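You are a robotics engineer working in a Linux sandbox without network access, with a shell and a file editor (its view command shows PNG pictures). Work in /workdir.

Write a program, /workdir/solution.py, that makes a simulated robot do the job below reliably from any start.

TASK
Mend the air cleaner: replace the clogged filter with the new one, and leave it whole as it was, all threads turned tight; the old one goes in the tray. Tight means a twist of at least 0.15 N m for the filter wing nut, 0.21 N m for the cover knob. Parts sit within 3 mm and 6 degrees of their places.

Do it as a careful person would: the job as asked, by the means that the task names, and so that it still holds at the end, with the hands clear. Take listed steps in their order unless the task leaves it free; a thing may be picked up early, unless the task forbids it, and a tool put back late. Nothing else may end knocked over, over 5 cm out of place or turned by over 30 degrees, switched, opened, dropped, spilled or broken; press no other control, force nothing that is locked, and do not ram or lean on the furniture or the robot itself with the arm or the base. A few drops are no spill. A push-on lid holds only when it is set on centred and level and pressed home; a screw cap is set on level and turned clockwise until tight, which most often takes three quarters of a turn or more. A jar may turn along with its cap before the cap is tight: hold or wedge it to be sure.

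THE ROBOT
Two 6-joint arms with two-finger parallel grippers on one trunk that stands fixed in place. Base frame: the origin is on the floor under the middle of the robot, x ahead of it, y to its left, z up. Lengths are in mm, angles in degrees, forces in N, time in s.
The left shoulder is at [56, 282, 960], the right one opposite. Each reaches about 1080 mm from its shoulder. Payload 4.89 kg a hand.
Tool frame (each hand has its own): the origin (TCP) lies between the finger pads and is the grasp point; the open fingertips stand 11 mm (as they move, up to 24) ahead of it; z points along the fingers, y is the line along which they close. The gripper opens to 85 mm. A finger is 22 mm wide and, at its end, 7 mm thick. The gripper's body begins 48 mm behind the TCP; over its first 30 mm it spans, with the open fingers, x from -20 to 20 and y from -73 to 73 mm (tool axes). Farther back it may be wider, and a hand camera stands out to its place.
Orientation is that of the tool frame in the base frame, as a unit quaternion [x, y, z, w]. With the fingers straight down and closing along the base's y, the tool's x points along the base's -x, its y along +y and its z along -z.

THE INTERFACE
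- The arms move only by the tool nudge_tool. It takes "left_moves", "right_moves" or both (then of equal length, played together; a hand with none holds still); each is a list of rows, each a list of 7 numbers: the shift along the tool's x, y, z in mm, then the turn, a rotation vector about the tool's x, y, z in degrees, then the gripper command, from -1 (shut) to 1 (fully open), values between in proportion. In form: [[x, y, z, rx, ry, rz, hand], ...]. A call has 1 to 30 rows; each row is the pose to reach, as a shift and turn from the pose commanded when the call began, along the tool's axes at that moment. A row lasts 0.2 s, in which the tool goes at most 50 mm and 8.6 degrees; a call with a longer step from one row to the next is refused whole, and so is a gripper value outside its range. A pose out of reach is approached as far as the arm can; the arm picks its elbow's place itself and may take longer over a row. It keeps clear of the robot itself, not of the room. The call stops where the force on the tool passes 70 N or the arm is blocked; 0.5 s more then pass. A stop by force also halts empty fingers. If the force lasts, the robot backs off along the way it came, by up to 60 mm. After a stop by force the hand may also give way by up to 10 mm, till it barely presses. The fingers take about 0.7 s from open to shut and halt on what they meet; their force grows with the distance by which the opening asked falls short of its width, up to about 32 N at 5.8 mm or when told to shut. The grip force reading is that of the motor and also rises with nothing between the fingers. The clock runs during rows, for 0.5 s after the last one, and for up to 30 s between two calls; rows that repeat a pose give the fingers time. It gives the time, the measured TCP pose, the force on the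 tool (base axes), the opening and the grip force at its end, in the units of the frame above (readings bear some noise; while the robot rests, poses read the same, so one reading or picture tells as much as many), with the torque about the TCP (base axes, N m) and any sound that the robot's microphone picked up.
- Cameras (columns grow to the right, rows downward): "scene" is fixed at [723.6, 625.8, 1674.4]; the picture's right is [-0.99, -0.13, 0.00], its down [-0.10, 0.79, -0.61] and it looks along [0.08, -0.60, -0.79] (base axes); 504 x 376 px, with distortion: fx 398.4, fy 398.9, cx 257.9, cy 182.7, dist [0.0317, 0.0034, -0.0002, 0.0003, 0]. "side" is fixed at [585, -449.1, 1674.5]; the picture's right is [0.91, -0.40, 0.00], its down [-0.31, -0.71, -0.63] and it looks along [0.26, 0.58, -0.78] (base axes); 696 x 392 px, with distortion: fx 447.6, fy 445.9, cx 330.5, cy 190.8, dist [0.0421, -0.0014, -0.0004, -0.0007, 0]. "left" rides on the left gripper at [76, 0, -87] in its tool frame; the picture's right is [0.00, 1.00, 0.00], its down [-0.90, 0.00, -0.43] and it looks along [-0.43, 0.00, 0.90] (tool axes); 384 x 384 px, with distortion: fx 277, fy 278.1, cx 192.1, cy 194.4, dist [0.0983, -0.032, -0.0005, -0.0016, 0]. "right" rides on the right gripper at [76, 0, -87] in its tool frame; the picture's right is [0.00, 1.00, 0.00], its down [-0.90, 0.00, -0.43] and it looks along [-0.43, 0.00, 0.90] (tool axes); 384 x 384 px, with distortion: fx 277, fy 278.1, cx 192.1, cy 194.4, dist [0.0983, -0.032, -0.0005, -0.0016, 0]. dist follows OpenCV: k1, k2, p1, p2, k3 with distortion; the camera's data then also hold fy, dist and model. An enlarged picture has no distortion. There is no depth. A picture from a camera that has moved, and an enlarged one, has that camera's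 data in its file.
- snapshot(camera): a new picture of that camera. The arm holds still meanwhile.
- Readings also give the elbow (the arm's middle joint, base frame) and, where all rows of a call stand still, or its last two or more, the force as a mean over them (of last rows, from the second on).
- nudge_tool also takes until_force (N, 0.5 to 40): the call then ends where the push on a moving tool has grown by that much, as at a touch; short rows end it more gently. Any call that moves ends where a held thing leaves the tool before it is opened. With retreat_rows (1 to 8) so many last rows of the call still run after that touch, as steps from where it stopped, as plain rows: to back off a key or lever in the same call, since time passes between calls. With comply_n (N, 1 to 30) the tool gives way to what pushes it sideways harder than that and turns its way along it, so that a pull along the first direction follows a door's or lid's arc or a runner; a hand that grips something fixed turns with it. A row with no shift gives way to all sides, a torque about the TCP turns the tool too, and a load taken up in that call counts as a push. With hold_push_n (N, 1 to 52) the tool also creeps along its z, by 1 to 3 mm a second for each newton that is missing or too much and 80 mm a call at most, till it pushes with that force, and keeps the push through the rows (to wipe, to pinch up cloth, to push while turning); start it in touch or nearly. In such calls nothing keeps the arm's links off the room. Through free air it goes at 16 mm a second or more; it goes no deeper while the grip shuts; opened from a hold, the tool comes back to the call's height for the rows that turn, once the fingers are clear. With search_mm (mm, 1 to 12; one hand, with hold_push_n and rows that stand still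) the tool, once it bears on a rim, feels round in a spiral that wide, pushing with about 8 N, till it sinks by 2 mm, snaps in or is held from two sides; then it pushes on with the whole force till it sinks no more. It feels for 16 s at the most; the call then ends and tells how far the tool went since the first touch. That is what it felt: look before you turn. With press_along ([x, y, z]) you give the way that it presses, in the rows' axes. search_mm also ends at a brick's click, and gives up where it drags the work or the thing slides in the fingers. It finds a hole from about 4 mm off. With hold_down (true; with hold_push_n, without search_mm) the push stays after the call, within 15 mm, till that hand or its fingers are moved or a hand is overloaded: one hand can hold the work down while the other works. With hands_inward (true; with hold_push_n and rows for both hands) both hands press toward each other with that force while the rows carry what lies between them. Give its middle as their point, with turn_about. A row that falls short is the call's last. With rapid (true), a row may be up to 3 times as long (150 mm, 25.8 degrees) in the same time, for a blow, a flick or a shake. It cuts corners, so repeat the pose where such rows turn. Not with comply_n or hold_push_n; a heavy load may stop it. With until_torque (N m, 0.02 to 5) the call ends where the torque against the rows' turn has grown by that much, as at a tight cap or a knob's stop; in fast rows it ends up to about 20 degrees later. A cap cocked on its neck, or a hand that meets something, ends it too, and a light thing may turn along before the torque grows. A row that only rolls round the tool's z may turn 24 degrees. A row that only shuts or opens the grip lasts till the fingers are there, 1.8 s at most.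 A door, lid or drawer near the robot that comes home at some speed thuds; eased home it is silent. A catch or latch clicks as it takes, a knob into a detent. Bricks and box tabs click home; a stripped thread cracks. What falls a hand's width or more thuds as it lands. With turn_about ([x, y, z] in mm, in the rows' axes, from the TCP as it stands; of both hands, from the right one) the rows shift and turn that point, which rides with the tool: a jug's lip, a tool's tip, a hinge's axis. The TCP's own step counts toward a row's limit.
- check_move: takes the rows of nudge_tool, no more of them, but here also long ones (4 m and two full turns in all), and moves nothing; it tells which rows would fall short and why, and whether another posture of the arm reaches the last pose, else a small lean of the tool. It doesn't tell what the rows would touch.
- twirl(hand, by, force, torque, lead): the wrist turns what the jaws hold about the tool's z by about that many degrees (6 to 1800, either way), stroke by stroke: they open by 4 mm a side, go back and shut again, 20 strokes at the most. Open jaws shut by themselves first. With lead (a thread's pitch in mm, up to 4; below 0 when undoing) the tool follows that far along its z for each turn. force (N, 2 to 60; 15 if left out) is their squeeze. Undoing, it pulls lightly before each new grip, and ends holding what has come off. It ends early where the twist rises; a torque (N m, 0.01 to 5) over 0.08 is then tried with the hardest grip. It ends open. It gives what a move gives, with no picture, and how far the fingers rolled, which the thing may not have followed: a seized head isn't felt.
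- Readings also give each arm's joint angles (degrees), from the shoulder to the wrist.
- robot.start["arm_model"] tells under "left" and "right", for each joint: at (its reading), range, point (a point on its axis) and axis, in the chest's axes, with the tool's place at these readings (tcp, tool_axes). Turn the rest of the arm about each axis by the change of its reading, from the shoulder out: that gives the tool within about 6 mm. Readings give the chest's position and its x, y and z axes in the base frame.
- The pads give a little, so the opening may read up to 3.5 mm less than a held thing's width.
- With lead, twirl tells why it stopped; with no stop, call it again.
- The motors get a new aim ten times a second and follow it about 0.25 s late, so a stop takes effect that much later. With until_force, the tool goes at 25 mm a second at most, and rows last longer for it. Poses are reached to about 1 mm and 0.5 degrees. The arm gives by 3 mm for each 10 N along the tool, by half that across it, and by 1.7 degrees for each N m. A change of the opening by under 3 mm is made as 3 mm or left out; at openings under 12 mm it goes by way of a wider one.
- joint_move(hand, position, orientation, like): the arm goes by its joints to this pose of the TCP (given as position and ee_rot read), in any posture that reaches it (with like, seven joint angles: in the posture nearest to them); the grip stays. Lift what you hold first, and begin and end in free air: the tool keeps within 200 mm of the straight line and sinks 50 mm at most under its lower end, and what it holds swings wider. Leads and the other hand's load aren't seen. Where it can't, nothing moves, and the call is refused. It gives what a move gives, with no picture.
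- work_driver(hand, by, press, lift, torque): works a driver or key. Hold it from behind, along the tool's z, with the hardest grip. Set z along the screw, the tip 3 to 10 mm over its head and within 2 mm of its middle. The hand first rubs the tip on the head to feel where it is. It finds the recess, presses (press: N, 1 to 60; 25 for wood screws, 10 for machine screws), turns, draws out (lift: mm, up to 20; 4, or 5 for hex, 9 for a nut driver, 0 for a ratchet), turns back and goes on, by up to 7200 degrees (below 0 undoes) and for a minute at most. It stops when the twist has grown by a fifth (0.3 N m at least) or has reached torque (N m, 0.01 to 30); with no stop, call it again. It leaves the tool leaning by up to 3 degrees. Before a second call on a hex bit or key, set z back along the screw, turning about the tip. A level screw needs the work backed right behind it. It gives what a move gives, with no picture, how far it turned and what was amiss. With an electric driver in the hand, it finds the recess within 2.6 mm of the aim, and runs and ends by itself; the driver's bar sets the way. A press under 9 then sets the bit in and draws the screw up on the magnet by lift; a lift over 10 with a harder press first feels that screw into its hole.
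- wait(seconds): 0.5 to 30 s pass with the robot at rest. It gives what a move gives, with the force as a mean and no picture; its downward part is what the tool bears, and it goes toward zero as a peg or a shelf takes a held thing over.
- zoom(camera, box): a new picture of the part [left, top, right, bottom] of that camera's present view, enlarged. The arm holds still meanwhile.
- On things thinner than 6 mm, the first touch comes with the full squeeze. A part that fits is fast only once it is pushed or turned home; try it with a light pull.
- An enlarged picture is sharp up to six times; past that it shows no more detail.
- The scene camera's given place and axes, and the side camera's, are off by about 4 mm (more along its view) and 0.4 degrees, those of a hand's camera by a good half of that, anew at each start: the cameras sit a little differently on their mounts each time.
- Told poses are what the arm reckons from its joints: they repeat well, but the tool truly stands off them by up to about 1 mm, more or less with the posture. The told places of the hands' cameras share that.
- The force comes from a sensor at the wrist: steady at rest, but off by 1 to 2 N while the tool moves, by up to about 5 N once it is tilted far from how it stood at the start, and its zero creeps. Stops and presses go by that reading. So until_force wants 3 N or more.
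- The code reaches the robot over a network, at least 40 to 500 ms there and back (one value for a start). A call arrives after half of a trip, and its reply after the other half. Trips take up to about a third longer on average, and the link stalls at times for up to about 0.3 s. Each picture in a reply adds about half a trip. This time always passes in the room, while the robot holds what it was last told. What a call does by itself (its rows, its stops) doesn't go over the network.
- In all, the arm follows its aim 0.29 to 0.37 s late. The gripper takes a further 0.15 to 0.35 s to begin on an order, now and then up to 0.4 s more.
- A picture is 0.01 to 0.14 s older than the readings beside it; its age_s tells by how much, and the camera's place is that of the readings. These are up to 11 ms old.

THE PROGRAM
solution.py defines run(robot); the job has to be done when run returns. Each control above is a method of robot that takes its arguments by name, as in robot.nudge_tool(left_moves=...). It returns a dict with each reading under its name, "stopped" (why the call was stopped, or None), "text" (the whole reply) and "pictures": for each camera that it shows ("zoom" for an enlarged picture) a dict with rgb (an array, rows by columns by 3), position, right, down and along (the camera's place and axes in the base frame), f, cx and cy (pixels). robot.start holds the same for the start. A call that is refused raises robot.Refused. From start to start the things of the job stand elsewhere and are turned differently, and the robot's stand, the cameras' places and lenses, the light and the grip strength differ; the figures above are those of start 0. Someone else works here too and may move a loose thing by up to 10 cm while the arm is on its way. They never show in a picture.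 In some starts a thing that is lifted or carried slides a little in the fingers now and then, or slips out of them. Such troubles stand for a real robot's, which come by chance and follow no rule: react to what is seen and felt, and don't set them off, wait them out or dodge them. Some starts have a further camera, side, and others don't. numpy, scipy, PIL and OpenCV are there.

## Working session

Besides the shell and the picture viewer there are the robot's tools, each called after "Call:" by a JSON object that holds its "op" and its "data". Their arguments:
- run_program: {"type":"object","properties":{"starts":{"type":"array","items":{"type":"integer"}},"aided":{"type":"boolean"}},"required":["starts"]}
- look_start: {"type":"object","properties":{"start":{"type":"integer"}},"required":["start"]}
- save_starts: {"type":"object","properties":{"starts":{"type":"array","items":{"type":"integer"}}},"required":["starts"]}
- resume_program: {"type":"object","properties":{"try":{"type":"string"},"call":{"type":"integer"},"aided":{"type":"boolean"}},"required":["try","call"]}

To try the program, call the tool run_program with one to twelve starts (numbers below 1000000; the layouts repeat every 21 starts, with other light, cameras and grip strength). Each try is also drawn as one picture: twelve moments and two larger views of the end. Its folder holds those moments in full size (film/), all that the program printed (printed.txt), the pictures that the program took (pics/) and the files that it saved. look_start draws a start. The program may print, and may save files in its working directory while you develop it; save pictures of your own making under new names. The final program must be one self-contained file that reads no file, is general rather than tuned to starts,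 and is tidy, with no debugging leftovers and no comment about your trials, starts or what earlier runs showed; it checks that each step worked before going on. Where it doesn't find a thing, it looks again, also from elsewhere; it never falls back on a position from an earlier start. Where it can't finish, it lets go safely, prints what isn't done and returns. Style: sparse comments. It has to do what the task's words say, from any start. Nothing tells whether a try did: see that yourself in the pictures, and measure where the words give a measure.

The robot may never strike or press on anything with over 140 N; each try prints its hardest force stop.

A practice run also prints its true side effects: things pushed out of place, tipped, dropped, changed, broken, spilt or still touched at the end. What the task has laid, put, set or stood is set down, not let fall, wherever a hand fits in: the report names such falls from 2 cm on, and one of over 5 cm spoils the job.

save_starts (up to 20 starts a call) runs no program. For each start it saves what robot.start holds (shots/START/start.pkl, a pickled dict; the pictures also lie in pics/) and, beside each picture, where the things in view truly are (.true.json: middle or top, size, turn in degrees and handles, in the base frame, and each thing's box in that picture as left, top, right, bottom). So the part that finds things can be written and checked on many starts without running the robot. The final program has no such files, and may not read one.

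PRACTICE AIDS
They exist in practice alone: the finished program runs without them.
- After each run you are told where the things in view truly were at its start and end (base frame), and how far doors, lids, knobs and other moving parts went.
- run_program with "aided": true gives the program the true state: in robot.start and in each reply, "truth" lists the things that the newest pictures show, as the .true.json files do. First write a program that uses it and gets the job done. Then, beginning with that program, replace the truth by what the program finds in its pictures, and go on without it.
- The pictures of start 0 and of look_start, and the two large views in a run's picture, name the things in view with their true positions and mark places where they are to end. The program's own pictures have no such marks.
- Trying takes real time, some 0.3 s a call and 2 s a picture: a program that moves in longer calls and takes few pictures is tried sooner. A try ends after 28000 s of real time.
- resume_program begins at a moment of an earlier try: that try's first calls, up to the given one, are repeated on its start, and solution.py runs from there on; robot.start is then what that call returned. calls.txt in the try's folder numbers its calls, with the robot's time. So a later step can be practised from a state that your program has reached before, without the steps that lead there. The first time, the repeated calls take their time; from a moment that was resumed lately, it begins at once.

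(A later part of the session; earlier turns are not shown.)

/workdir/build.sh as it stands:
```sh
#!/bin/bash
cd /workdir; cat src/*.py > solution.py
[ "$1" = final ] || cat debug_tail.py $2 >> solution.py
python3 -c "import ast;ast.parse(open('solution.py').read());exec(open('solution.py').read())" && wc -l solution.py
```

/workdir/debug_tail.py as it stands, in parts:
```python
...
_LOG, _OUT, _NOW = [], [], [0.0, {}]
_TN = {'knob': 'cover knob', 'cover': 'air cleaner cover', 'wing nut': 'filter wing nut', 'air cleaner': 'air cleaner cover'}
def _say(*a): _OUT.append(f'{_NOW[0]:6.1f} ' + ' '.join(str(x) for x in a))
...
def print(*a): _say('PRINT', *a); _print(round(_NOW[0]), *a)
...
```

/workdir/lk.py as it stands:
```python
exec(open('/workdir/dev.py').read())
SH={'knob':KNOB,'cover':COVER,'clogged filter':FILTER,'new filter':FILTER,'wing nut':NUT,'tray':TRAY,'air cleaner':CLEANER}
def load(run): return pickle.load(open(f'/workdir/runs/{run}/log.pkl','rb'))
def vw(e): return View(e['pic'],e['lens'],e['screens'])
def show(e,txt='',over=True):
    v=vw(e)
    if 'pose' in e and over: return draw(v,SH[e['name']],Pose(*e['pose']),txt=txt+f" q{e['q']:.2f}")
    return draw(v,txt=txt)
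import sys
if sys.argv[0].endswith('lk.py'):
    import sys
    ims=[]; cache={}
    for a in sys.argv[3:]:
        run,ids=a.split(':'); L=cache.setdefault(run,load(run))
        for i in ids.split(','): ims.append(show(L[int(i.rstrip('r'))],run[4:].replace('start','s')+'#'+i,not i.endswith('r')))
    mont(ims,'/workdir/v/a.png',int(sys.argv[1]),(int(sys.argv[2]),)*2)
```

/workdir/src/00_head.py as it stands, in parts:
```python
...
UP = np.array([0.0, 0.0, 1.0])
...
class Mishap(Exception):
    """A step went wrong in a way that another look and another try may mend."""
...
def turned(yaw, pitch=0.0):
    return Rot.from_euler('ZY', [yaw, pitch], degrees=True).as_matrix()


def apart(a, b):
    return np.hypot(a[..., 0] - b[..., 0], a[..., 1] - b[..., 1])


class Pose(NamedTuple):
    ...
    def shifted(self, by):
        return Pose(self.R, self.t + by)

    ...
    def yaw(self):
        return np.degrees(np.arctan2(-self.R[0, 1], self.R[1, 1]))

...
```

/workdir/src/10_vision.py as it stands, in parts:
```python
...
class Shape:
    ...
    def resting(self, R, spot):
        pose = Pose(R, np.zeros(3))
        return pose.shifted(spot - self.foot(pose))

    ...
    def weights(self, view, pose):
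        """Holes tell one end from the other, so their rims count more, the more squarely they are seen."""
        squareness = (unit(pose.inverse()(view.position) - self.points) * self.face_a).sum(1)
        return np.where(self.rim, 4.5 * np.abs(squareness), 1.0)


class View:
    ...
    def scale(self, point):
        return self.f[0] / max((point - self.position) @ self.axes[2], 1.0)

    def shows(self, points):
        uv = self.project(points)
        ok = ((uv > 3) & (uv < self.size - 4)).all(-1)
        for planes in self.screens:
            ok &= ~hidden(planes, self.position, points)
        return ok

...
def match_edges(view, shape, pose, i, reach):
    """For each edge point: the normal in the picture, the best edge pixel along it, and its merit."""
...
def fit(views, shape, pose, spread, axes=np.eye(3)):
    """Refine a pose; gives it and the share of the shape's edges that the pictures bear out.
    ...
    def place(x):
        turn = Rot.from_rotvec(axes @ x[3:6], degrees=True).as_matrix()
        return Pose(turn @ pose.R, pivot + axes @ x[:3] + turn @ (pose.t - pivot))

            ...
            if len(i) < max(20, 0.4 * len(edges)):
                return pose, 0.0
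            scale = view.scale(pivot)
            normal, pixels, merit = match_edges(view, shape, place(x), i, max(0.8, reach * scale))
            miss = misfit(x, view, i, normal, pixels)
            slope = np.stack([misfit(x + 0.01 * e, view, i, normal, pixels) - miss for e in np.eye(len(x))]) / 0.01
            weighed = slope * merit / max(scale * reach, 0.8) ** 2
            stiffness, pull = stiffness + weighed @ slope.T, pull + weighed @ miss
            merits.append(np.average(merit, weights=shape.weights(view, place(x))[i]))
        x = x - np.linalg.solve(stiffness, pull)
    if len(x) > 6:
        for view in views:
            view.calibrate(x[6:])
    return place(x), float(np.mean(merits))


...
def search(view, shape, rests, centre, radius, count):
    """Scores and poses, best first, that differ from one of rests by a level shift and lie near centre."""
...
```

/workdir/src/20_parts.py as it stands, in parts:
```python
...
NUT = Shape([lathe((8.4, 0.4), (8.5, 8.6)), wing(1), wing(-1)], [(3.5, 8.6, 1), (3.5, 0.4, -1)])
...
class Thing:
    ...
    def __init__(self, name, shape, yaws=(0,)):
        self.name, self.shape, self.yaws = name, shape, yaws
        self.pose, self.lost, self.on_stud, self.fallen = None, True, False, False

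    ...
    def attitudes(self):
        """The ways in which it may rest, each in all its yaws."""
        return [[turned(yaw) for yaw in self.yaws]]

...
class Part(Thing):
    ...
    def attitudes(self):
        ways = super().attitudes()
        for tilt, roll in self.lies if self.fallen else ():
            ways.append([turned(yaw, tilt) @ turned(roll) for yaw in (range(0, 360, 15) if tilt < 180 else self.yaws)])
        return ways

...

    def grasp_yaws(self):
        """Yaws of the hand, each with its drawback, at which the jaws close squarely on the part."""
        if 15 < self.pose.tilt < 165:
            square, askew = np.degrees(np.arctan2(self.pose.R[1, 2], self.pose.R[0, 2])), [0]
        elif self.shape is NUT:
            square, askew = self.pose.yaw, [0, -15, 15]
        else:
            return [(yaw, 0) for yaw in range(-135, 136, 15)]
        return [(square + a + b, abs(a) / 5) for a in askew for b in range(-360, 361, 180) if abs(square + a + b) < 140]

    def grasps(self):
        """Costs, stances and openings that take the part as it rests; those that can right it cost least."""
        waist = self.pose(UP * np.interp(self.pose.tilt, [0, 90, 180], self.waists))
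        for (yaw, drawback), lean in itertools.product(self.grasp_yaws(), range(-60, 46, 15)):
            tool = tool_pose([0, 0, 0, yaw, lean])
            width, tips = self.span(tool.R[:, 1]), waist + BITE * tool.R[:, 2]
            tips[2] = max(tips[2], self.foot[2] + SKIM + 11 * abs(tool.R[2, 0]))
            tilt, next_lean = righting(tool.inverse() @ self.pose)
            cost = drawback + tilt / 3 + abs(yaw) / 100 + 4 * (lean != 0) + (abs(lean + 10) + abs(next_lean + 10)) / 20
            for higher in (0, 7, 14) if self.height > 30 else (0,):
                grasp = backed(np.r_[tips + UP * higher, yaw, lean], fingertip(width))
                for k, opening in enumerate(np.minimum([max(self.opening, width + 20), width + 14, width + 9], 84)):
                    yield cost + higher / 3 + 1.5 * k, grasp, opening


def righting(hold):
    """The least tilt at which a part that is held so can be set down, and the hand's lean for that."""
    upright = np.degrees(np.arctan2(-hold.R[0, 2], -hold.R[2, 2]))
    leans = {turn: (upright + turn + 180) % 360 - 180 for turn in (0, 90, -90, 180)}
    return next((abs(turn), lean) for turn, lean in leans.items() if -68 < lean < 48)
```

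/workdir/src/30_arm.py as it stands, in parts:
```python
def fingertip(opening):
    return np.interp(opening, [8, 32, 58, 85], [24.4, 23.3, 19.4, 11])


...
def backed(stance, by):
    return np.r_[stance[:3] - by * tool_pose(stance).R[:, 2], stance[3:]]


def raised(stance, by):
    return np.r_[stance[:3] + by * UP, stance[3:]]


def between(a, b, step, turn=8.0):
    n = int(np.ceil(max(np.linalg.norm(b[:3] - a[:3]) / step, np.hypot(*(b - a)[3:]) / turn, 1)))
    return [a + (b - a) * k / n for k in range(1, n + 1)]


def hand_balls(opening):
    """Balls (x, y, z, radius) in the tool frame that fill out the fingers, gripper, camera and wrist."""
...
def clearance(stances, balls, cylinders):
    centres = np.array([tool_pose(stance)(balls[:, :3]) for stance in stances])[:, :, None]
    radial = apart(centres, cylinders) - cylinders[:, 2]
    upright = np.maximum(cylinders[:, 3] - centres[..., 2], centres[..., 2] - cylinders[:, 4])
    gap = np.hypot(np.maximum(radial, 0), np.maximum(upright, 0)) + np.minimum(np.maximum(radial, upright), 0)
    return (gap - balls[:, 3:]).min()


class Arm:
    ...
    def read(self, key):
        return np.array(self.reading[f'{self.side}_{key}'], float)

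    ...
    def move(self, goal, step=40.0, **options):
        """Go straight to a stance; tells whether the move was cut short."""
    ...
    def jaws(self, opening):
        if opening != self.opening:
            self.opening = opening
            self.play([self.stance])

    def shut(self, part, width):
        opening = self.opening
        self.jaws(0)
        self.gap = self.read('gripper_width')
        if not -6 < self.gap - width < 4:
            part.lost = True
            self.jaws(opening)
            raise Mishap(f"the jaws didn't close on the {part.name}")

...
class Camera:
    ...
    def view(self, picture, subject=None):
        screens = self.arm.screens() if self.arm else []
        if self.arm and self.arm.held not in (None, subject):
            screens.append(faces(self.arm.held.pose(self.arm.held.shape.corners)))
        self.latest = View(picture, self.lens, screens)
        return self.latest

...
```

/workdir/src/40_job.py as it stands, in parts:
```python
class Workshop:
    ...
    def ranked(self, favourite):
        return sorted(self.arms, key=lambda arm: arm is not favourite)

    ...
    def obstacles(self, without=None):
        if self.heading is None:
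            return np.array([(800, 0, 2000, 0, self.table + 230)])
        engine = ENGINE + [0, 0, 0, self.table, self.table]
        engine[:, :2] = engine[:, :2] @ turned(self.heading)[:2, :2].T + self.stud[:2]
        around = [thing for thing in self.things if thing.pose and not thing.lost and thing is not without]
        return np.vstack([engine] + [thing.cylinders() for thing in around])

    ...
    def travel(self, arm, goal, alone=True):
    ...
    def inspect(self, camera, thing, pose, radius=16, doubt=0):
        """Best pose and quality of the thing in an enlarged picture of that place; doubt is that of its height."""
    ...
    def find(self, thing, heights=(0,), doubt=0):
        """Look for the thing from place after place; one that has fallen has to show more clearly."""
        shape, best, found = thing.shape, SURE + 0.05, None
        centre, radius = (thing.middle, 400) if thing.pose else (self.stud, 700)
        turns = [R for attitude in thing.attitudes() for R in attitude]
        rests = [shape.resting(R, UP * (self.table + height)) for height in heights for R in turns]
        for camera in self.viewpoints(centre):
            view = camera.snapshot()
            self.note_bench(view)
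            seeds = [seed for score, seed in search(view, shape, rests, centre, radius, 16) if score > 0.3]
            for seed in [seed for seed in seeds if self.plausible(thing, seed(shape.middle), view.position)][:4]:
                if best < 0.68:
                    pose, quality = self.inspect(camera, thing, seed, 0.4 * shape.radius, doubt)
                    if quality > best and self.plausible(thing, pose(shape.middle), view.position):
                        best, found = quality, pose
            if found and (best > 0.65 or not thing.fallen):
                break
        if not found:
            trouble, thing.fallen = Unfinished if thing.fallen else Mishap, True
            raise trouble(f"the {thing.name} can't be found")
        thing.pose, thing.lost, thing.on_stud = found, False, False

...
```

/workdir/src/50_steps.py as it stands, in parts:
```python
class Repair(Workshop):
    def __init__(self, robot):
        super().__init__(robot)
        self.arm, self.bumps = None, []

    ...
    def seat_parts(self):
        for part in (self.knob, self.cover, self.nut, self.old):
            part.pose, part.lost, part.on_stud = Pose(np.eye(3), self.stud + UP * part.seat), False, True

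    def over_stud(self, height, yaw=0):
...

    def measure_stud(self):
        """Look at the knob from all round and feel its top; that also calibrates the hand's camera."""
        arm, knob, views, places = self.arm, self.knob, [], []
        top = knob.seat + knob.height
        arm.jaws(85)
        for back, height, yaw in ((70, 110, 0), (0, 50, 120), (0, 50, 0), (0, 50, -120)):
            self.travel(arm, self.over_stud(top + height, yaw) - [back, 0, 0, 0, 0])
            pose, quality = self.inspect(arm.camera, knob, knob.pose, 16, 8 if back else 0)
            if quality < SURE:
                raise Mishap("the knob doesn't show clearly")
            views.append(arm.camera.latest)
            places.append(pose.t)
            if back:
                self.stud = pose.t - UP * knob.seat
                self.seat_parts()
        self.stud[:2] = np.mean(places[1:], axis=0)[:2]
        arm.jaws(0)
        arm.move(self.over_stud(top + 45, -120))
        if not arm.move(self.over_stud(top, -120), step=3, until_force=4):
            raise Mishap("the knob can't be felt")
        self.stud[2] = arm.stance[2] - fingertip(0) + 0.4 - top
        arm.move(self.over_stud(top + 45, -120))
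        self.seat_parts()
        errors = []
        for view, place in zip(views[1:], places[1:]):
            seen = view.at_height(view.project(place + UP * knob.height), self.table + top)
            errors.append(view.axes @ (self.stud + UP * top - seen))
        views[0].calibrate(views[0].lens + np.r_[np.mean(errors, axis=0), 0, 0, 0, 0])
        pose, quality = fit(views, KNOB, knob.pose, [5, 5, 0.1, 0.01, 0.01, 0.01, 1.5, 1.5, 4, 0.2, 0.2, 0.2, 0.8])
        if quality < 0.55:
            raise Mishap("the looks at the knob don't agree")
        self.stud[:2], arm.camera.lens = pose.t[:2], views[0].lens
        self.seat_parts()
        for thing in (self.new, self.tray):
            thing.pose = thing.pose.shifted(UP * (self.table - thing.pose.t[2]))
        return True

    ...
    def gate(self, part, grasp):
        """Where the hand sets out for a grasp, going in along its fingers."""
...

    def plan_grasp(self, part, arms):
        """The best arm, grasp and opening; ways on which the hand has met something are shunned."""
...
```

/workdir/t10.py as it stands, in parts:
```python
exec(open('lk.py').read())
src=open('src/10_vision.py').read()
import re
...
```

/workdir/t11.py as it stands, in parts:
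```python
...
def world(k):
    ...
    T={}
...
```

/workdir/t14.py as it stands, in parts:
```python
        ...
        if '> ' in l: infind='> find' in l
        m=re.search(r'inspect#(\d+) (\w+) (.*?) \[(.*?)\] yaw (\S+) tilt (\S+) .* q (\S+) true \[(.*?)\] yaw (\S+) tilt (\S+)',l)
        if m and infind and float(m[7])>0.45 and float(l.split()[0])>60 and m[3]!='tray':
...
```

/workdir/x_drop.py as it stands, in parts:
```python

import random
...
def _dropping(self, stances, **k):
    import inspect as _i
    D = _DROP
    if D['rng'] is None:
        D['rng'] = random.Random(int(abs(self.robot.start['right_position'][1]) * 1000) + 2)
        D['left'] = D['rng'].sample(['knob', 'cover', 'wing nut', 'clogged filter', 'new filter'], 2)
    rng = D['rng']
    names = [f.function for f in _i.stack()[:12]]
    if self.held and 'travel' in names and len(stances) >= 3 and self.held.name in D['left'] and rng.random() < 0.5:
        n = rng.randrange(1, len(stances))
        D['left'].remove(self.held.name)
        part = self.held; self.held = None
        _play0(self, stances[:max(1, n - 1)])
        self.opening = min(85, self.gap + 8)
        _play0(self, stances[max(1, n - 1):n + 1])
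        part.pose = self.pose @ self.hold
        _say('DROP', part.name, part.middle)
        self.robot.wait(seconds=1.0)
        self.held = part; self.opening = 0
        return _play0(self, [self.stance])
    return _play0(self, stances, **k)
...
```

```bash
cd /workdir; f(){ grep "PRINT\|DROP\|inspect\|PLAN\|spot_on" runs/023_start$1/trace.txt | awk -v a=$2 -v b=$3 '$1>=a&&$1<=b' | awk '!/ q 0\.[0-4]/ || /PRINT/' | head -${4:-14} | cut -c1-165; echo; }; f 28 790 1120 20; f 37 185 290 10; f 36 490 600 8; f 28 515 530 4
```

```text
 794.1 PRINT Trying again: the cover slipped out of the fingers.
 801.1 > spot_on_stud cover
 804.3   inspect#56 scene cover [ 875.9 -196.9  776.2] yaw 179 tilt 103 moved [-0.3 -3.3 16.8] q 0.59 true [876.0, 559.0, 769.0] yaw -172.0 tilt 90
 836.6   inspect#72 left cover [645.8 274.  772.5] yaw 0 tilt 85 moved [16.  -1.7 -0.1] q 0.52 true [876.0, 559.0, 769.0] yaw -172.0 tilt 90
 886.8 PRINT Trying again: the cover can't be reached.
 896.1   inspect#96 right cover [ 653.5 -101.3  770.2] yaw -1 tilt 92 moved [-0.  -0.6  2.7] q 0.5 true [876.0, 559.0, 769.0] yaw -172.0 tilt 90
 896.1   inspect#99 scene cover [ 876.2 -196.4  775.4] yaw 0 tilt 80 moved [-80.3  -1.6  -0.4] q 0.57 true [876.0, 559.0, 769.0] yaw -172.0 tilt 90
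 896.1   inspect#104 side cover [ 836.3 -174.5  772.1] yaw -177 tilt 95 moved [80.   3.   6.9] q 0.51 true [876.0, 559.0, 769.0] yaw -172.0 tilt 90
 917.9   inspect#108 right cover [ 874.8 -177.2  771. ] yaw 90 tilt 94 moved [  9.9 -77.6   4.5] q 0.56 true [876.0, 559.0, 769.0] yaw -172.0 tilt 90
 927.6   inspect#113 right cover [ 860.7 -177.3  769.8] yaw -89 tilt 91 moved [0.2 1.1 1.7] q 0.51 true [876.0, 559.0, 769.0] yaw -172.0 tilt 90
 927.6   inspect#115 right cover [ 872.6 -263.3  771.5] yaw -90 tilt 86 moved [16.1 81.8 -0.1] q 0.51 true [876.0, 559.0, 769.0] yaw -172.0 tilt 90
 975.4   inspect#131 right cover [ 891.1 -538.1  769.9] yaw 90 tilt 92 moved [  2.1 -78.7   2. ] q 0.66 true [876.0, 559.0, 769.0] yaw -172.0 tilt 90
 975.4   inspect#132 right cover [ 829.  -541.7  770. ] yaw 90 tilt 89 moved [ -0.7 -79.6  -0. ] q 0.54 true [876.0, 559.0, 769.0] yaw -172.0 tilt 90
 975.4   inspect#133 right cover [ 957.5 -541.5  770.4] yaw -90 tilt 92 moved [-3.9 81.9  3.1] q 0.58 true [876.0, 559.0, 769.0] yaw -172.0 tilt 90
 975.4   PLAN cover tilt 92 right [ 891.2 -519.5  774.7   89.7  -45. ] 82
 987.0 PRINT Trying again: the cover isn't where it was.
 989.8   inspect#139 right cover [ 735.9 -594.4  770.4] yaw -35 tilt 92 moved [-65.2  52.3   3.1] q 0.52 true [876.0, 559.0, 769.0] yaw -172.0 tilt 90
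 989.8   inspect#150 side cover [ 836.3 -174.4  772.2] yaw -176 tilt 96 moved [78.8 -3.   7.2] q 0.52 true [876.0, 559.0, 769.0] yaw -172.0 tilt 90
1009.7   inspect#152 right cover [ 952.1 -555.   770. ] yaw -85 tilt 88 moved [13.5  1.7 -0. ] q 0.51 true [876.0, 559.0, 769.0] yaw -172.0 tilt 90
1009.7   inspect#154 right cover [ 782.5 -534.   770.5] yaw -180 tilt 93 moved [3.4 0.1 3.4] q 0.54 true [876.0, 559.0, 769.0] yaw -172.0 tilt 90

 188.4 DROP cover [ 788.4  184.8 1003.7]
 192.0 PRINT Trying again: the cover slipped out of the fingers.
 222.0   inspect#46 left cover [1024.5  367.1  768.6] yaw 106 tilt 90 moved [ 35.8 -76.8   0. ] q 0.55 true [552.0, 1060.0, 29.0] yaw 76.0 tilt 90
 238.5   inspect#54 left cover [656.  256.4 770.4] yaw -1 tilt 93 moved [-79.2  -0.    4.1] q 0.61 true [552.0, 1060.0, 29.0] yaw 76.0 tilt 90
 259.2   PLAN cover tilt 93 left [668.6 256.  777.1  -1.6   0. ] 82
 272.2 PRINT Trying again: the cover isn't where it was.
 274.8   inspect#70 left cover [650.4 307.7 771.8] yaw 0 tilt 85 moved [-27.8 -48.8  -0.1] q 0.74 true [552.0, 1060.0, 29.0] yaw 76.0 tilt 90
 274.8   PLAN cover tilt 85 left [669.9 307.8 792.2   0.3 -45. ] 82
 281.3 PRINT Trying again: the cover isn't where it was.

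 492.1 DROP clogged filter [797.1  58.1 958. ]
 495.8 PRINT Trying again: the clogged filter slipped out of the fingers.
 503.4   inspect#25 left clogged filter [780.2 117.1 764.1] yaw -79 tilt 91 moved [0.9 0.4 0.7] q 0.66 true [780.0, 116.0, 764.0] yaw -167.0 tilt 90
 503.4 PRINT Trying again: the clogged filter can't be reached.
 511.6   inspect#28 left clogged filter [780.3 116.2 764.3] yaw 102 tilt 89 moved [-2.9 -1.2 -0. ] q 0.61 true [780.0, 116.0, 764.0] yaw -167.0 tilt 90
 511.6   inspect#36 side clogged filter [780.3 114.2 764.5] yaw 101 tilt 88 moved [ 9.9  4.8 -0. ] q 0.62 true [780.0, 116.0, 764.0] yaw -167.0 tilt 90
 511.6   inspect#38 side clogged filter [896.8 400.6 764.1] yaw 164 tilt 89 moved [ 42.1 -11.2  -0. ] q 0.51 true [780.0, 116.0, 764.0] yaw -167.0 tilt 90
 532.5   inspect#41 left clogged filter [780.8 115.9 763.9] yaw 101 tilt 90 moved [  3.3 -47.2   0.2] q 0.6 true [780.0, 116.0, 764.0] yaw -167.0 tilt 90

 524.8 PRINT Trying again: the clogged filter isn't where it was.
 527.3   inspect#32 right clogged filter [786.6  83.8 764.9] yaw 4 tilt 0 moved [-1.   1.3  0.1] q 0.63 true [784.0, 83.0, 765.0] yaw -90.0 tilt 0
 527.3   PLAN clogged filter tilt 0 right [786.6  83.8 793.9  45.    0. ] 72
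```

```bash
cd /workdir; cat > t15.py <<'EOF'
exec(open('lk.py').read())
import re,collections,sys
def quals(view,shape,pose):
    edges=shape.edges(view,pose); i=edges[view.shows(pose(shape.points[edges]))]
    if len(i)<20: return 0,0,0,0
    reach=max(0.45,shape.radius/70)
    normal,pix,merit=match_edges(view,shape,pose,i,max(0.8,reach*view.scale(pose(shape.middle))))
    w=shape.weights(view,pose)[i]
    like=(np.abs(normal@normal.T)>0.97).sum(1)
    return np.average(merit,weights=w),np.average(merit,weights=w/np.sqrt(like)),np.average(merit,weights=w/like),np.average(merit,weights=w/like**0.75)
D=collections.defaultdict(list)
for f in sorted(glob.glob('runs/02[0123]_*/trace.txt')):
    L=load(f[5:-10]); infind=False
    for l in open(f):
        if '> ' in l: infind='> find' in l
        m=re.search(r'inspect#(\d+) (\w+) (.*?) \[(.*?)\] yaw (\S+) tilt (\S+) .* q (\S+) true \[(.*?)\] yaw (\S+) tilt (\S+)',l)
        if m and float(m[7])>0.4:
            e=L[int(m[1])]; pose=Pose(*e['pose']); sh=SH[e['name']]
            if abs(pose.t[2]-e['seed'][1][2])>100: continue
            pose,q0=fit([vw(e)],sh,pose,[2,2,4,1,1,1])
            p=pose(sh.middle); t=np.array(m[8].split(','),float)
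            ok='ok' if apart(p,t)<15 and abs(pose.tilt-float(m[10]))<25 else 'class' if apart(p,t)<40 else 'false'
            D[m[3].split()[-1],ok,'up' if pose.tilt<15 else 'lie'].append((*quals(vw(e),sh,pose),))
for k in sorted(D):
    q=np.array(D[k]); pc=[1,10,50] if k[1]=='ok' else [50,90,100]
    if k[1]!='class': print(k,len(q),*[np.percentile(q[:,j],pc).round(2) for j in range(3)])
EOF
time python3 t15.py
```

```text
Traceback (most recent call last):
  File "/workdir/t15.py", line 22, in <module>
    ok='ok' if apart(p,t)<15 and abs(pose.tilt-float(m[10]))<25 else 'class' if apart(p,t)<40 else 'false'
                                               ~~~~~^^^^^^^
ValueError: could not convert string to float: 'None'

real	0m3.375s
user	0m3.209s
sys	0m0.221s
```

```bash
cd /workdir; sed -i "s/float(m\[10\])/float(m[10].replace('None','0'))/" t15.py; time python3 t15.py
```

```text
('cleaner', 'ok', 'up') 57 [0.63 0.68 0.72] [0.64 0.68 0.72] [0.63 0.67 0.72]
('cover', 'false', 'lie') 217 [0.46 0.56 0.78] [0.38 0.48 0.66] [0.27 0.41 0.56]
('cover', 'false', 'up') 1 [0.5 0.5 0.5] [0.48 0.48 0.48] [0.46 0.46 0.46]
('cover', 'ok', 'lie') 16 [0.79 0.8  0.85] [0.77 0.79 0.85] [0.76 0.78 0.82]
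('cover', 'ok', 'up') 158 [0.59 0.69 0.82] [0.59 0.68 0.82] [0.6  0.68 0.83]
('filter', 'false', 'lie') 44 [0.44 0.48 0.5 ] [0.33 0.41 0.46] [0.21 0.36 0.47]
('filter', 'ok', 'lie') 179 [0.48 0.61 0.68] [0.46 0.56 0.66] [0.39 0.47 0.65]
('filter', 'ok', 'up') 370 [0.56 0.69 0.77] [0.53 0.69 0.77] [0.51 0.68 0.76]
('knob', 'false', 'lie') 19 [0.43 0.49 0.67] [0.33 0.42 0.46] [0.19 0.37 0.42]
('knob', 'ok', 'lie') 49 [0.68 0.72 0.81] [0.64 0.72 0.81] [0.58 0.71 0.81]
('knob', 'ok', 'up') 330 [0.73 0.77 0.82] [0.73 0.77 0.82] [0.73 0.77 0.83]
('nut', 'false', 'lie') 61 [0.27 0.4  0.5 ] [0.25 0.33 0.48] [0.22 0.34 0.43]
('nut', 'ok', 'up') 249 [0.47 0.53 0.7 ] [0.46 0.53 0.72] [0.47 0.53 0.73]
('tray', 'false', 'up') 5 [0.45 0.47 0.47] [0.36 0.38 0.38] [0.25 0.26 0.26]
('tray', 'ok', 'up') 148 [0.65 0.78 0.85] [0.57 0.69 0.8 ] [0.43 0.57 0.74]
real	1m5.918s
user	1m3.957s
sys	0m1.651s
```

```bash
cd /workdir; python3 - <<'EOF'
def sub(f,a,b):
    s=open(f).read(); assert s.count(a)==1,(f,a,s.count(a)); open(f,'w').write(s.replace(a,b))
V='src/10_vision.py'; P='src/20_parts.py'; J='src/40_job.py'; S='src/50_steps.py'; A='src/30_arm.py'
sub(V,'''            merits.append(np.average(merit, weights=shape.weights(view, place(x))[i]))''','''            parallels = (np.abs(normal @ normal.T) > 0.97).sum(1)
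            merits.append(np.average(merit, weights=shape.weights(view, place(x))[i] / np.sqrt(parallels)))''')
EOF
cat > t16.py <<'EOF'
import sys
src=open('t11.py').read().split("if __name__")[0]; exec(src)
rng=np.random.default_rng(0); import collections
res=collections.defaultdict(list); fails=[]
for n in range(int(sys.argv[1])):
    k=n%21; w,T=world(k)
    c=T.get('cover knob') or T.get('air cleaner cover')
    if not c or 'new filter' not in T or 'scrap pan' not in T: continue
    w.stud=np.array([*c['centre'][:2],740.]); w.heading=0; w.seat_parts()
    w.new.pose=Pose(np.eye(3),np.array([*T['new filter']['centre'][:2],740.])); w.new.lost=False
    w.tray.pose=Pose(turned(T['scrap pan']['yaw']),np.array([*T['scrap pan']['top'][:2],740.])); w.tray.lost=False
    w.arm=min(w.arms,key=lambda arm: apart(arm.home,w.stud))
    order=[w.knob,w.cover,w.nut,w.old]; j=rng.integers(4); part=order[j]
    for p in order[:j]: p.lost=True
    part.fallen=True; part.on_stud=False
    A=part.attitudes(); a=0 if rng.random()<(0.9 if part is w.nut else 0.5) else rng.integers(1,len(A))
    R=turned(rng.uniform(0,360))@A[a][0]
    for _ in range(100):
        goal=w.tray.pose.t if part is w.old else w.stud+[-60,220*w.arm.sign,0]
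        spot=w.stud+(goal-w.stud)*rng.uniform(0.1,0.8)+np.r_[rng.normal(0,40,2),0]
        pose=part.shape.resting(R,spot); P=pose(part.shape.corners); C=w.obstacles(part)
        P=np.vstack([P,(P+pose(part.shape.middle))/2,pose(part.shape.middle)])
        hit=(apart(P[:,None],C)<C[:,2])&(P[:,None,2]>C[:,3]-1)&(P[:,None,2]<C[:,4])
        if not hit.any(): break
    part.pose=pose; t=time.time()
    try: arm,g,o=w.plan_grasp(part,w.ranked(w.arm)); ok=1
    except Mishap:
        ok=0; w.new.lost=True
        try: w.plan_grasp(part,w.ranked(w.arm)); why='new'
        except Mishap:
            w.tray.lost=True
            try: w.plan_grasp(part,w.ranked(w.arm)); why='tray'
            except Mishap: why='engine'
        fails.append((k,part.name,round(pose.tilt),(spot-w.stud)[:2].round(),why))
    res[part.name,a>0].append(ok)
for k in sorted(res): print(k,len(res[k]),round(np.mean(res[k]),2))
print(collections.Counter(f[-1] for f in fails)); print(*fails[:25],sep='\n')
EOF
time python3 t16.py 300
```

```text
('clogged filter', False) 40 0.98
('clogged filter', np.True_) 31 1.0
('cover', False) 38 1.0
('cover', np.True_) 33 1.0
('knob', False) 44 1.0
('knob', np.True_) 44 0.91
('wing nut', False) 67 0.96
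('wing nut', np.True_) 3 1.0
Counter({'engine': 6, 'tray': 1, 'new': 1})
(5, 'clogged filter', 0, array([ 25., -36.]), 'engine')
(0, 'wing nut', 0, array([-13., -16.]), 'engine')
(16, 'wing nut', 0, array([25., 29.]), 'engine')
(2, 'knob', 34, array([-101., -152.]), 'tray')
(18, 'knob', 180, array([ 20., -11.]), 'engine')
(9, 'wing nut', 0, array([-10., -16.]), 'new')
(4, 'knob', 34, array([16., 35.]), 'engine')
(0, 'knob', 180, array([ 25., -25.]), 'engine')
real	0m39.442s
user	0m38.955s
sys	0m0.588s
```

```bash
cd /workdir; python3 - <<'EOF'
def sub(f,a,b):
    s=open(f).read(); assert s.count(a)==1,(f,a,s.count(a)); open(f,'w').write(s.replace(a,b))
V='src/10_vision.py'; P='src/20_parts.py'; J='src/40_job.py'; S='src/50_steps.py'; A='src/30_arm.py'
s=open(P).read()
i=s.index('    def grasp_yaws(self'); j=s.index('    def grasps(self')
s=s[:i]+'''    def grasp_yaws(self):
        """Yaws of the hand at which the jaws can close on the part, each with how far it is from square."""
        if 15 < self.pose.tilt < 165:
            square = np.degrees(np.arctan2(self.pose.R[1, 2], self.pose.R[0, 2]))
        elif self.shape is NUT:
            square = self.pose.yaw
        else:
            return [(yaw, 0) for yaw in range(-135, 136, 15)]
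        yaws = [(square + a + b, abs(a)) for a in (0, -15, 15, -30, 30, 90) for b in range(-360, 361, 180)]
        return [(yaw, askew) for yaw, askew in yaws if abs(yaw) < 140]

'''+s[j:]
open(P,'w').write(s)
sub(P,"for (yaw, drawback), lean in","for (yaw, askew), lean in")
sub(P,'''            cost = drawback + tilt / 3 + abs(yaw) / 100 + 4 * (lean != 0) + (abs(lean + 10) + abs(next_lean + 10)) / 20
            for higher in (0, 7, 14) if self.height > 30 else (0,):
                grasp = backed(np.r_[tips + UP * higher, yaw, lean], fingertip(width))
                for k, opening in enumerate(np.minimum([max(self.opening, width + 20), width + 14, width + 9], 84)):
                    yield cost + higher / 3 + 1.5 * k, grasp, opening
''','''            cost = min(askew ** 2 / 40, 45) + tilt / 3 + abs(yaw) / 100 + 4 * (lean != 0)
            cost += (abs(lean + 10) + abs(next_lean + 10)) / 20
            openings = np.minimum([max(self.opening, width + 20), width + 14, width + 9], 84)
            for higher, k in itertools.product((0, 7, 14) if self.height > 30 else (0,), range(3 * (width < 76))):
                grasp = backed(np.r_[tips + UP * higher, yaw, lean], fingertip(width))
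                yield cost + higher / 3 + 1.5 * k, grasp, openings[k]
''')
sub(P,'''    upright = np.degrees(np.arctan2(-hold.R[0, 2], -hold.R[2, 2]))
''','''    if abs(hold.R[1, 2]) > 0.7:
        return 90, 0
    upright = np.degrees(np.arctan2(-hold.R[0, 2], -hold.R[2, 2]))
''')
sub(A,"if not -6 < self.gap - width < 4:","if not min(width, part.width) - 6 < self.gap < width + 4:")
EOF
cat > t17.py <<'EOF'
src=open('t11.py').read().split("if __name__")[0]; exec(src)
def case(k,name,xy,R,lost,z=0):
    w,T=world(k); c=T['cover knob']
    w.stud=np.array([*c['centre'][:2],740.]); w.heading=0; w.seat_parts()
    w.new.pose=Pose(np.eye(3),np.array([*T['new filter']['centre'][:2],740.])); w.new.lost=False
    w.tray.pose=Pose(turned(T['scrap pan']['yaw']),np.array([*T['scrap pan']['top'][:2],740.])); w.tray.lost=False
    w.arm=min(w.arms,key=lambda arm: apart(arm.home,w.stud))
    for n in lost: getattr(w,n).lost=True
    p=getattr(w,name); p.pose=p.shape.resting(R,np.r_[xy,740+z]); t=time.time()
    try: a,g,o=w.plan_grasp(p,w.ranked(w.arm)); print(k,name,a.side,g,round(o),round(clearance([g]+between(g,w.gate(p,g),5),hand_balls(o),w.obstacles(p)),1),round(time.time()-t,1))
    except Mishap as e: print(k,name,e,round(time.time()-t,1))
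case(2,'nut',[753,-257],turned(98),['knob','cover'],4)
case(2,'nut',[753,-257],turned(98),['knob','cover'],0)
case(15,'old',[780,116],turned(101,90),['knob','cover','nut'])
case(15,'old',[780,116],turned(101,90),['knob','cover','nut','new'])
case(15,'old',[780,116],turned(-79,90),['knob','cover','nut'])
case(4,'old',[857,111],turned(111,90),['knob','cover','nut'])
case(7,'cover',[876,559],turned(98,90),['knob'])
EOF
python3 t17.py; time python3 t16.py 300
```

```text
2 nut right [ 753. -257.  770.  -67.    0.] 50 -2.1 0.3
2 nut right [ 753. -257.  766.  -67.    0.] 50 -2.1 0.3
15 old left [774.4 122.1 771.3  11.   30. ] 72 10.1 1.0
15 old right [778.2 116.8 767.4 -94.  -60. ] 79 6.4 0.7
15 old left [777.1 108.2 771.3  11.   30. ] 72 15.9 1.1
4 old right [855.1 111.4 774.4 -84.  -60. ] 79 7.3 0.7
7 cover left [873.3 578.  774.3 -82.   45. ] 82 220.8 0.0
('clogged filter', False) 40 0.98
('clogged filter', np.True_) 31 1.0
('cover', False) 38 1.0
('cover', np.True_) 33 1.0
('knob', False) 44 1.0
('knob', np.True_) 44 0.95
('wing nut', False) 67 0.99
('wing nut', np.True_) 3 1.0
Counter({'engine': 3, 'new': 1})
(5, 'clogged filter', 0, array([ 25., -36.]), 'engine')
(18, 'knob', 180, array([ 20., -11.]), 'engine')
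(9, 'wing nut', 0, array([-10., -16.]), 'new')
(0, 'knob', 180, array([ 25., -25.]), 'engine')
real	0m48.903s
user	0m48.465s
sys	0m0.568s
```

```bash
cd /workdir; cat > t18.py <<'EOF'
exec(open('lk.py').read())
for f in sorted(glob.glob('runs/0[12]*/printed.txt')):
    txt=open(f).read()
    if "isn't where" not in txt or not os.path.exists(f[:-11]+'log.pkl') or f[5:8]<'017': continue
    if 'slipped' in txt and f[5:8] in('020','022','023') : pass
    L=load(f[5:-12]); 
    for line in txt.splitlines():
        if "isn't where" in line:
            t=float(line.split()[0]); name=line.split('the ')[1].split(" isn")[0]
            if any('slipped' in l and name in l for l in txt.splitlines()): continue
            tn={'knob':'cover knob','cover':'air cleaner cover','wing nut':'filter wing nut','tray':'scrap pan'}.get(name,name)
            seq=[(round(e['time']),tuple((e['truth'][tn].get('centre') or e['truth'][tn]['top'])[:2])) for e in L if tn in e.get('truth',{}) and e['time']<t+15]
            out=[]
            for a,b in zip(seq,seq[1:]):
                if np.hypot(*np.subtract(a[1],b[1]))>15: out.append((a,b))
            print(f[5:-12],t,name,out[-1:] )
EOF
sed -i '1a import os' t18.py; python3 t18.py
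```

```text
018_start10 614.0 cover [((610, (822.0, 470.0)), (614, (740.0, 425.0)))]
018_start12 544.0 wing nut [((540, (689.0, 340.0)), (544, (758.0, 342.0)))]
018_start3 408.0 clogged filter [((189, (820.0, 250.0)), (398, (690.0, 172.0)))]
018_start3 433.0 clogged filter [((189, (820.0, 250.0)), (398, (690.0, 172.0)))]
018_start3 455.0 clogged filter [((189, (820.0, 250.0)), (398, (690.0, 172.0)))]
018_start3 479.0 clogged filter [((189, (820.0, 250.0)), (398, (690.0, 172.0)))]
018_start3 502.0 clogged filter [((189, (820.0, 250.0)), (398, (690.0, 172.0)))]
018_start3 507.0 clogged filter [((189, (820.0, 250.0)), (398, (690.0, 172.0)))]
018_start3 530.0 clogged filter [((189, (820.0, 250.0)), (398, (690.0, 172.0)))]
018_start3 554.0 clogged filter [((189, (820.0, 250.0)), (398, (690.0, 172.0)))]
018_start3 577.0 clogged filter [((189, (820.0, 250.0)), (398, (690.0, 172.0)))]
018_start3 599.0 clogged filter [((189, (820.0, 250.0)), (398, (690.0, 172.0)))]
018_start3 622.0 clogged filter [((189, (820.0, 250.0)), (398, (690.0, 172.0)))]
018_start3 645.0 clogged filter [((189, (820.0, 250.0)), (398, (690.0, 172.0)))]
018_start3 668.0 clogged filter [((189, (820.0, 250.0)), (398, (690.0, 172.0)))]
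021_start17 447.0 new filter [((447, (719.0, 6.0)), (450, (699.0, 11.0)))]
022_start32 444.0 new filter []
023_start28 525.0 clogged filter [((514, (701.0, 30.0)), (525, (784.0, 83.0)))]
```

```bash
cd /workdir; grep "new filter" runs/022_start32/trace.txt | head -12 | cut -c1-180; python3 - <<'EOF'
def sub(f,a,b):
    s=open(f).read(); assert s.count(a)==1,(f,a,s.count(a)); open(f,'w').write(s.replace(a,b))
J='src/40_job.py'
sub(J,'''        centre, radius = (thing.middle, 400) if thing.pose else (self.stud, 700)
''','''        centre, radius = (thing.middle, 300) if thing.pose and not thing.fallen else (self.stud, 700)
''')
EOF
```

```text
   3.5 > find new filter
   3.5   inspect#7 left new filter [788.5  10.1 790. ] yaw 1 tilt 0 moved [ 3.6 -0.6  0.1] q 0.71 true [802.0, 2.0, 765.0] yaw 4.0 tilt 0
 440.4 > pick new filter 
 440.4   PLAN new filter tilt 0 left [784.2   9.  785.2  15.   30. ] 72
 444.0   inspect#26 left new filter [794.4   9.9 764.3] yaw 0 tilt 0 moved [ 5.9 -0.2 -0.1] q 0.23 true [802.0, 2.0, 765.0] yaw 4.0 tilt 0
 444.0 PRINT Trying again: the new filter isn't where it was.
 444.0 > relocate new filter
 446.8 > find new filter
 446.8   inspect#28 left new filter [801.2   1.1 764.5] yaw 2 tilt 0 moved [1.2 0.  0.1] q 0.71 true [802.0, 2.0, 765.0] yaw 4.0 tilt 0
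 446.8 > pick new filter 
 446.8   PLAN new filter tilt 0 left [797.2  -1.1 785.4  30.   30. ] 72
 449.7   inspect#29 left new filter [802.5   1.5 764.5] yaw 4 tilt 0 moved [ 1.1  0.4 -0.1] q 0.67 true [802.0, 2.0, 765.0] yaw 4.0 tilt 0
```

```bash
cd /workdir; python3 - <<'EOF'
import re,glob,numpy as np
rows=[]
for f in sorted(glob.glob('runs/02[0-3]_*/trace.txt')):
    t=open(f).read()
    c=[(float(m[1].split()[2]),float(m[2])) for m in re.finditer(r'air cleaner \[(.*?)\] yaw.*? q (\S+)',t)]
    c=max(c,key=lambda x:x[1])
    k=[(float(m[1].split()[2]),float(m[2])) for m in re.finditer(r'inspect#\d+ \w+ knob \[(.*?)\] yaw.*? q (\S+)',t)][:4]
    s=re.search(r'STUD \[(.*?)\] (\d+) (.*)',t)
    rows.append((f[5:-10],round(c[0]-902,1),c[1],round(k[0][0]-943,1),min(x[1] for x in k),s[1].split(),s[2]))
print(np.percentile([r[1] for r in rows],[0,5,50,95,100]),np.percentile([r[3] for r in rows],[0,5,50,95,100]),min(r[4] for r in rows))
S=np.array([r[5] for r in rows],float); print(np.abs(S[:,0]-820).max(),np.abs((S[:,1]+25)%50-25).max(),np.abs(S[:,2]-740).max(), sorted({r[6] for r in rows}))
print([r[:4] for r in rows if abs(r[1])>12])
EOF
python3 - <<'EOF'
def sub(f,a,b):
    s=open(f).read(); assert s.count(a)==1,(f,a,s.count(a)); open(f,'w').write(s.replace(a,b))
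J='/workdir/src/40_job.py'; S='/workdir/src/50_steps.py'; P='/workdir/src/20_parts.py'
sub(P,"self.pose, self.lost, self.on_stud, self.fallen = None, True, False, False","self.pose, self.seen_from = None, None\n        self.lost, self.on_stud, self.fallen = True, False, False")
sub(J,"best, found = quality, pose","best, found, thing.seen_from = quality, pose, view.position")
sub(S,"            thing.pose = thing.pose.shifted(UP * (self.table - thing.pose.t[2]))","            ray = thing.middle - thing.seen_from\n            thing.pose = thing.pose.shifted(ray * (self.table - thing.pose.t[2]) / ray[2])")
EOF
cd /workdir; sed -i 's/\* 1000) + 2)/* 1000) + 3)/' x_drop.py; ./build.sh dev x_drop.py
```

```text
[-4.5   -2.365  1.3    9.18  25.   ] [-3.3   -3.065  0.75   8.5    8.7  ] 0.71
1.3999999999999773 1.5 1.2000000000000455 ['0', '3', '354', '357']
[('022_start32', 25.0, 0.54, 2.9)]
1303 solution.py
```

```bash
cd /workdir; python3 - <<'EOF'
def sub(f,a,b):
    s=open(f).read(); assert s.count(a)==1,(f,a,s.count(a)); open(f,'w').write(s.replace(a,b))
S='/workdir/src/50_steps.py'
sub(S,'''        for back, height, yaw in ((70, 110, 0), (0, 50, 120), (0, 50, 0), (0, 50, -120)):
            self.travel(arm, self.over_stud(top + height, yaw) - [back, 0, 0, 0, 0])
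            pose, quality = self.inspect(arm.camera, knob, knob.pose, 16, 8 if back else 0)
''','''        aside = next(self.asides)
        for back, height, yaw in ((70, 110, 0), (0, 50, 120), (0, 50, 0), (0, 50, -120)):
            self.travel(arm, self.over_stud(top + height, yaw + aside) - [back, 0, 0, 0, 0])
            pose, quality = self.inspect(arm.camera, knob, knob.pose, *((30, 10) if back else (16, 0)))
''')
sub(S,'''        arm.jaws(0)
        arm.move(self.over_stud(top + 45, -120))
        if not arm.move(self.over_stud(top, -120), step=3, until_force=4):
            raise Mishap("the knob can't be felt")
        self.stud[2] = arm.stance[2] - fingertip(0) + 0.4 - top
        arm.move(self.over_stud(top + 45, -120))
''','''        above = self.over_stud(top + 45, arm.stance[3])
        arm.jaws(0)
        arm.move(above)
        felt = arm.move(raised(above, -45), step=3, until_force=4)
        self.stud[2] = arm.stance[2] - fingertip(0) + 0.4 - top
        arm.move(above)
        if not felt:
            raise Mishap("the knob can't be felt")
''')
sub(S,"self.arm, self.bumps = None, []","self.arm, self.bumps, self.asides = None, [], itertools.cycle((0, 20, -20))")
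EOF
./build.sh dev x_drop.py
```

```text
1306 solution.py
```

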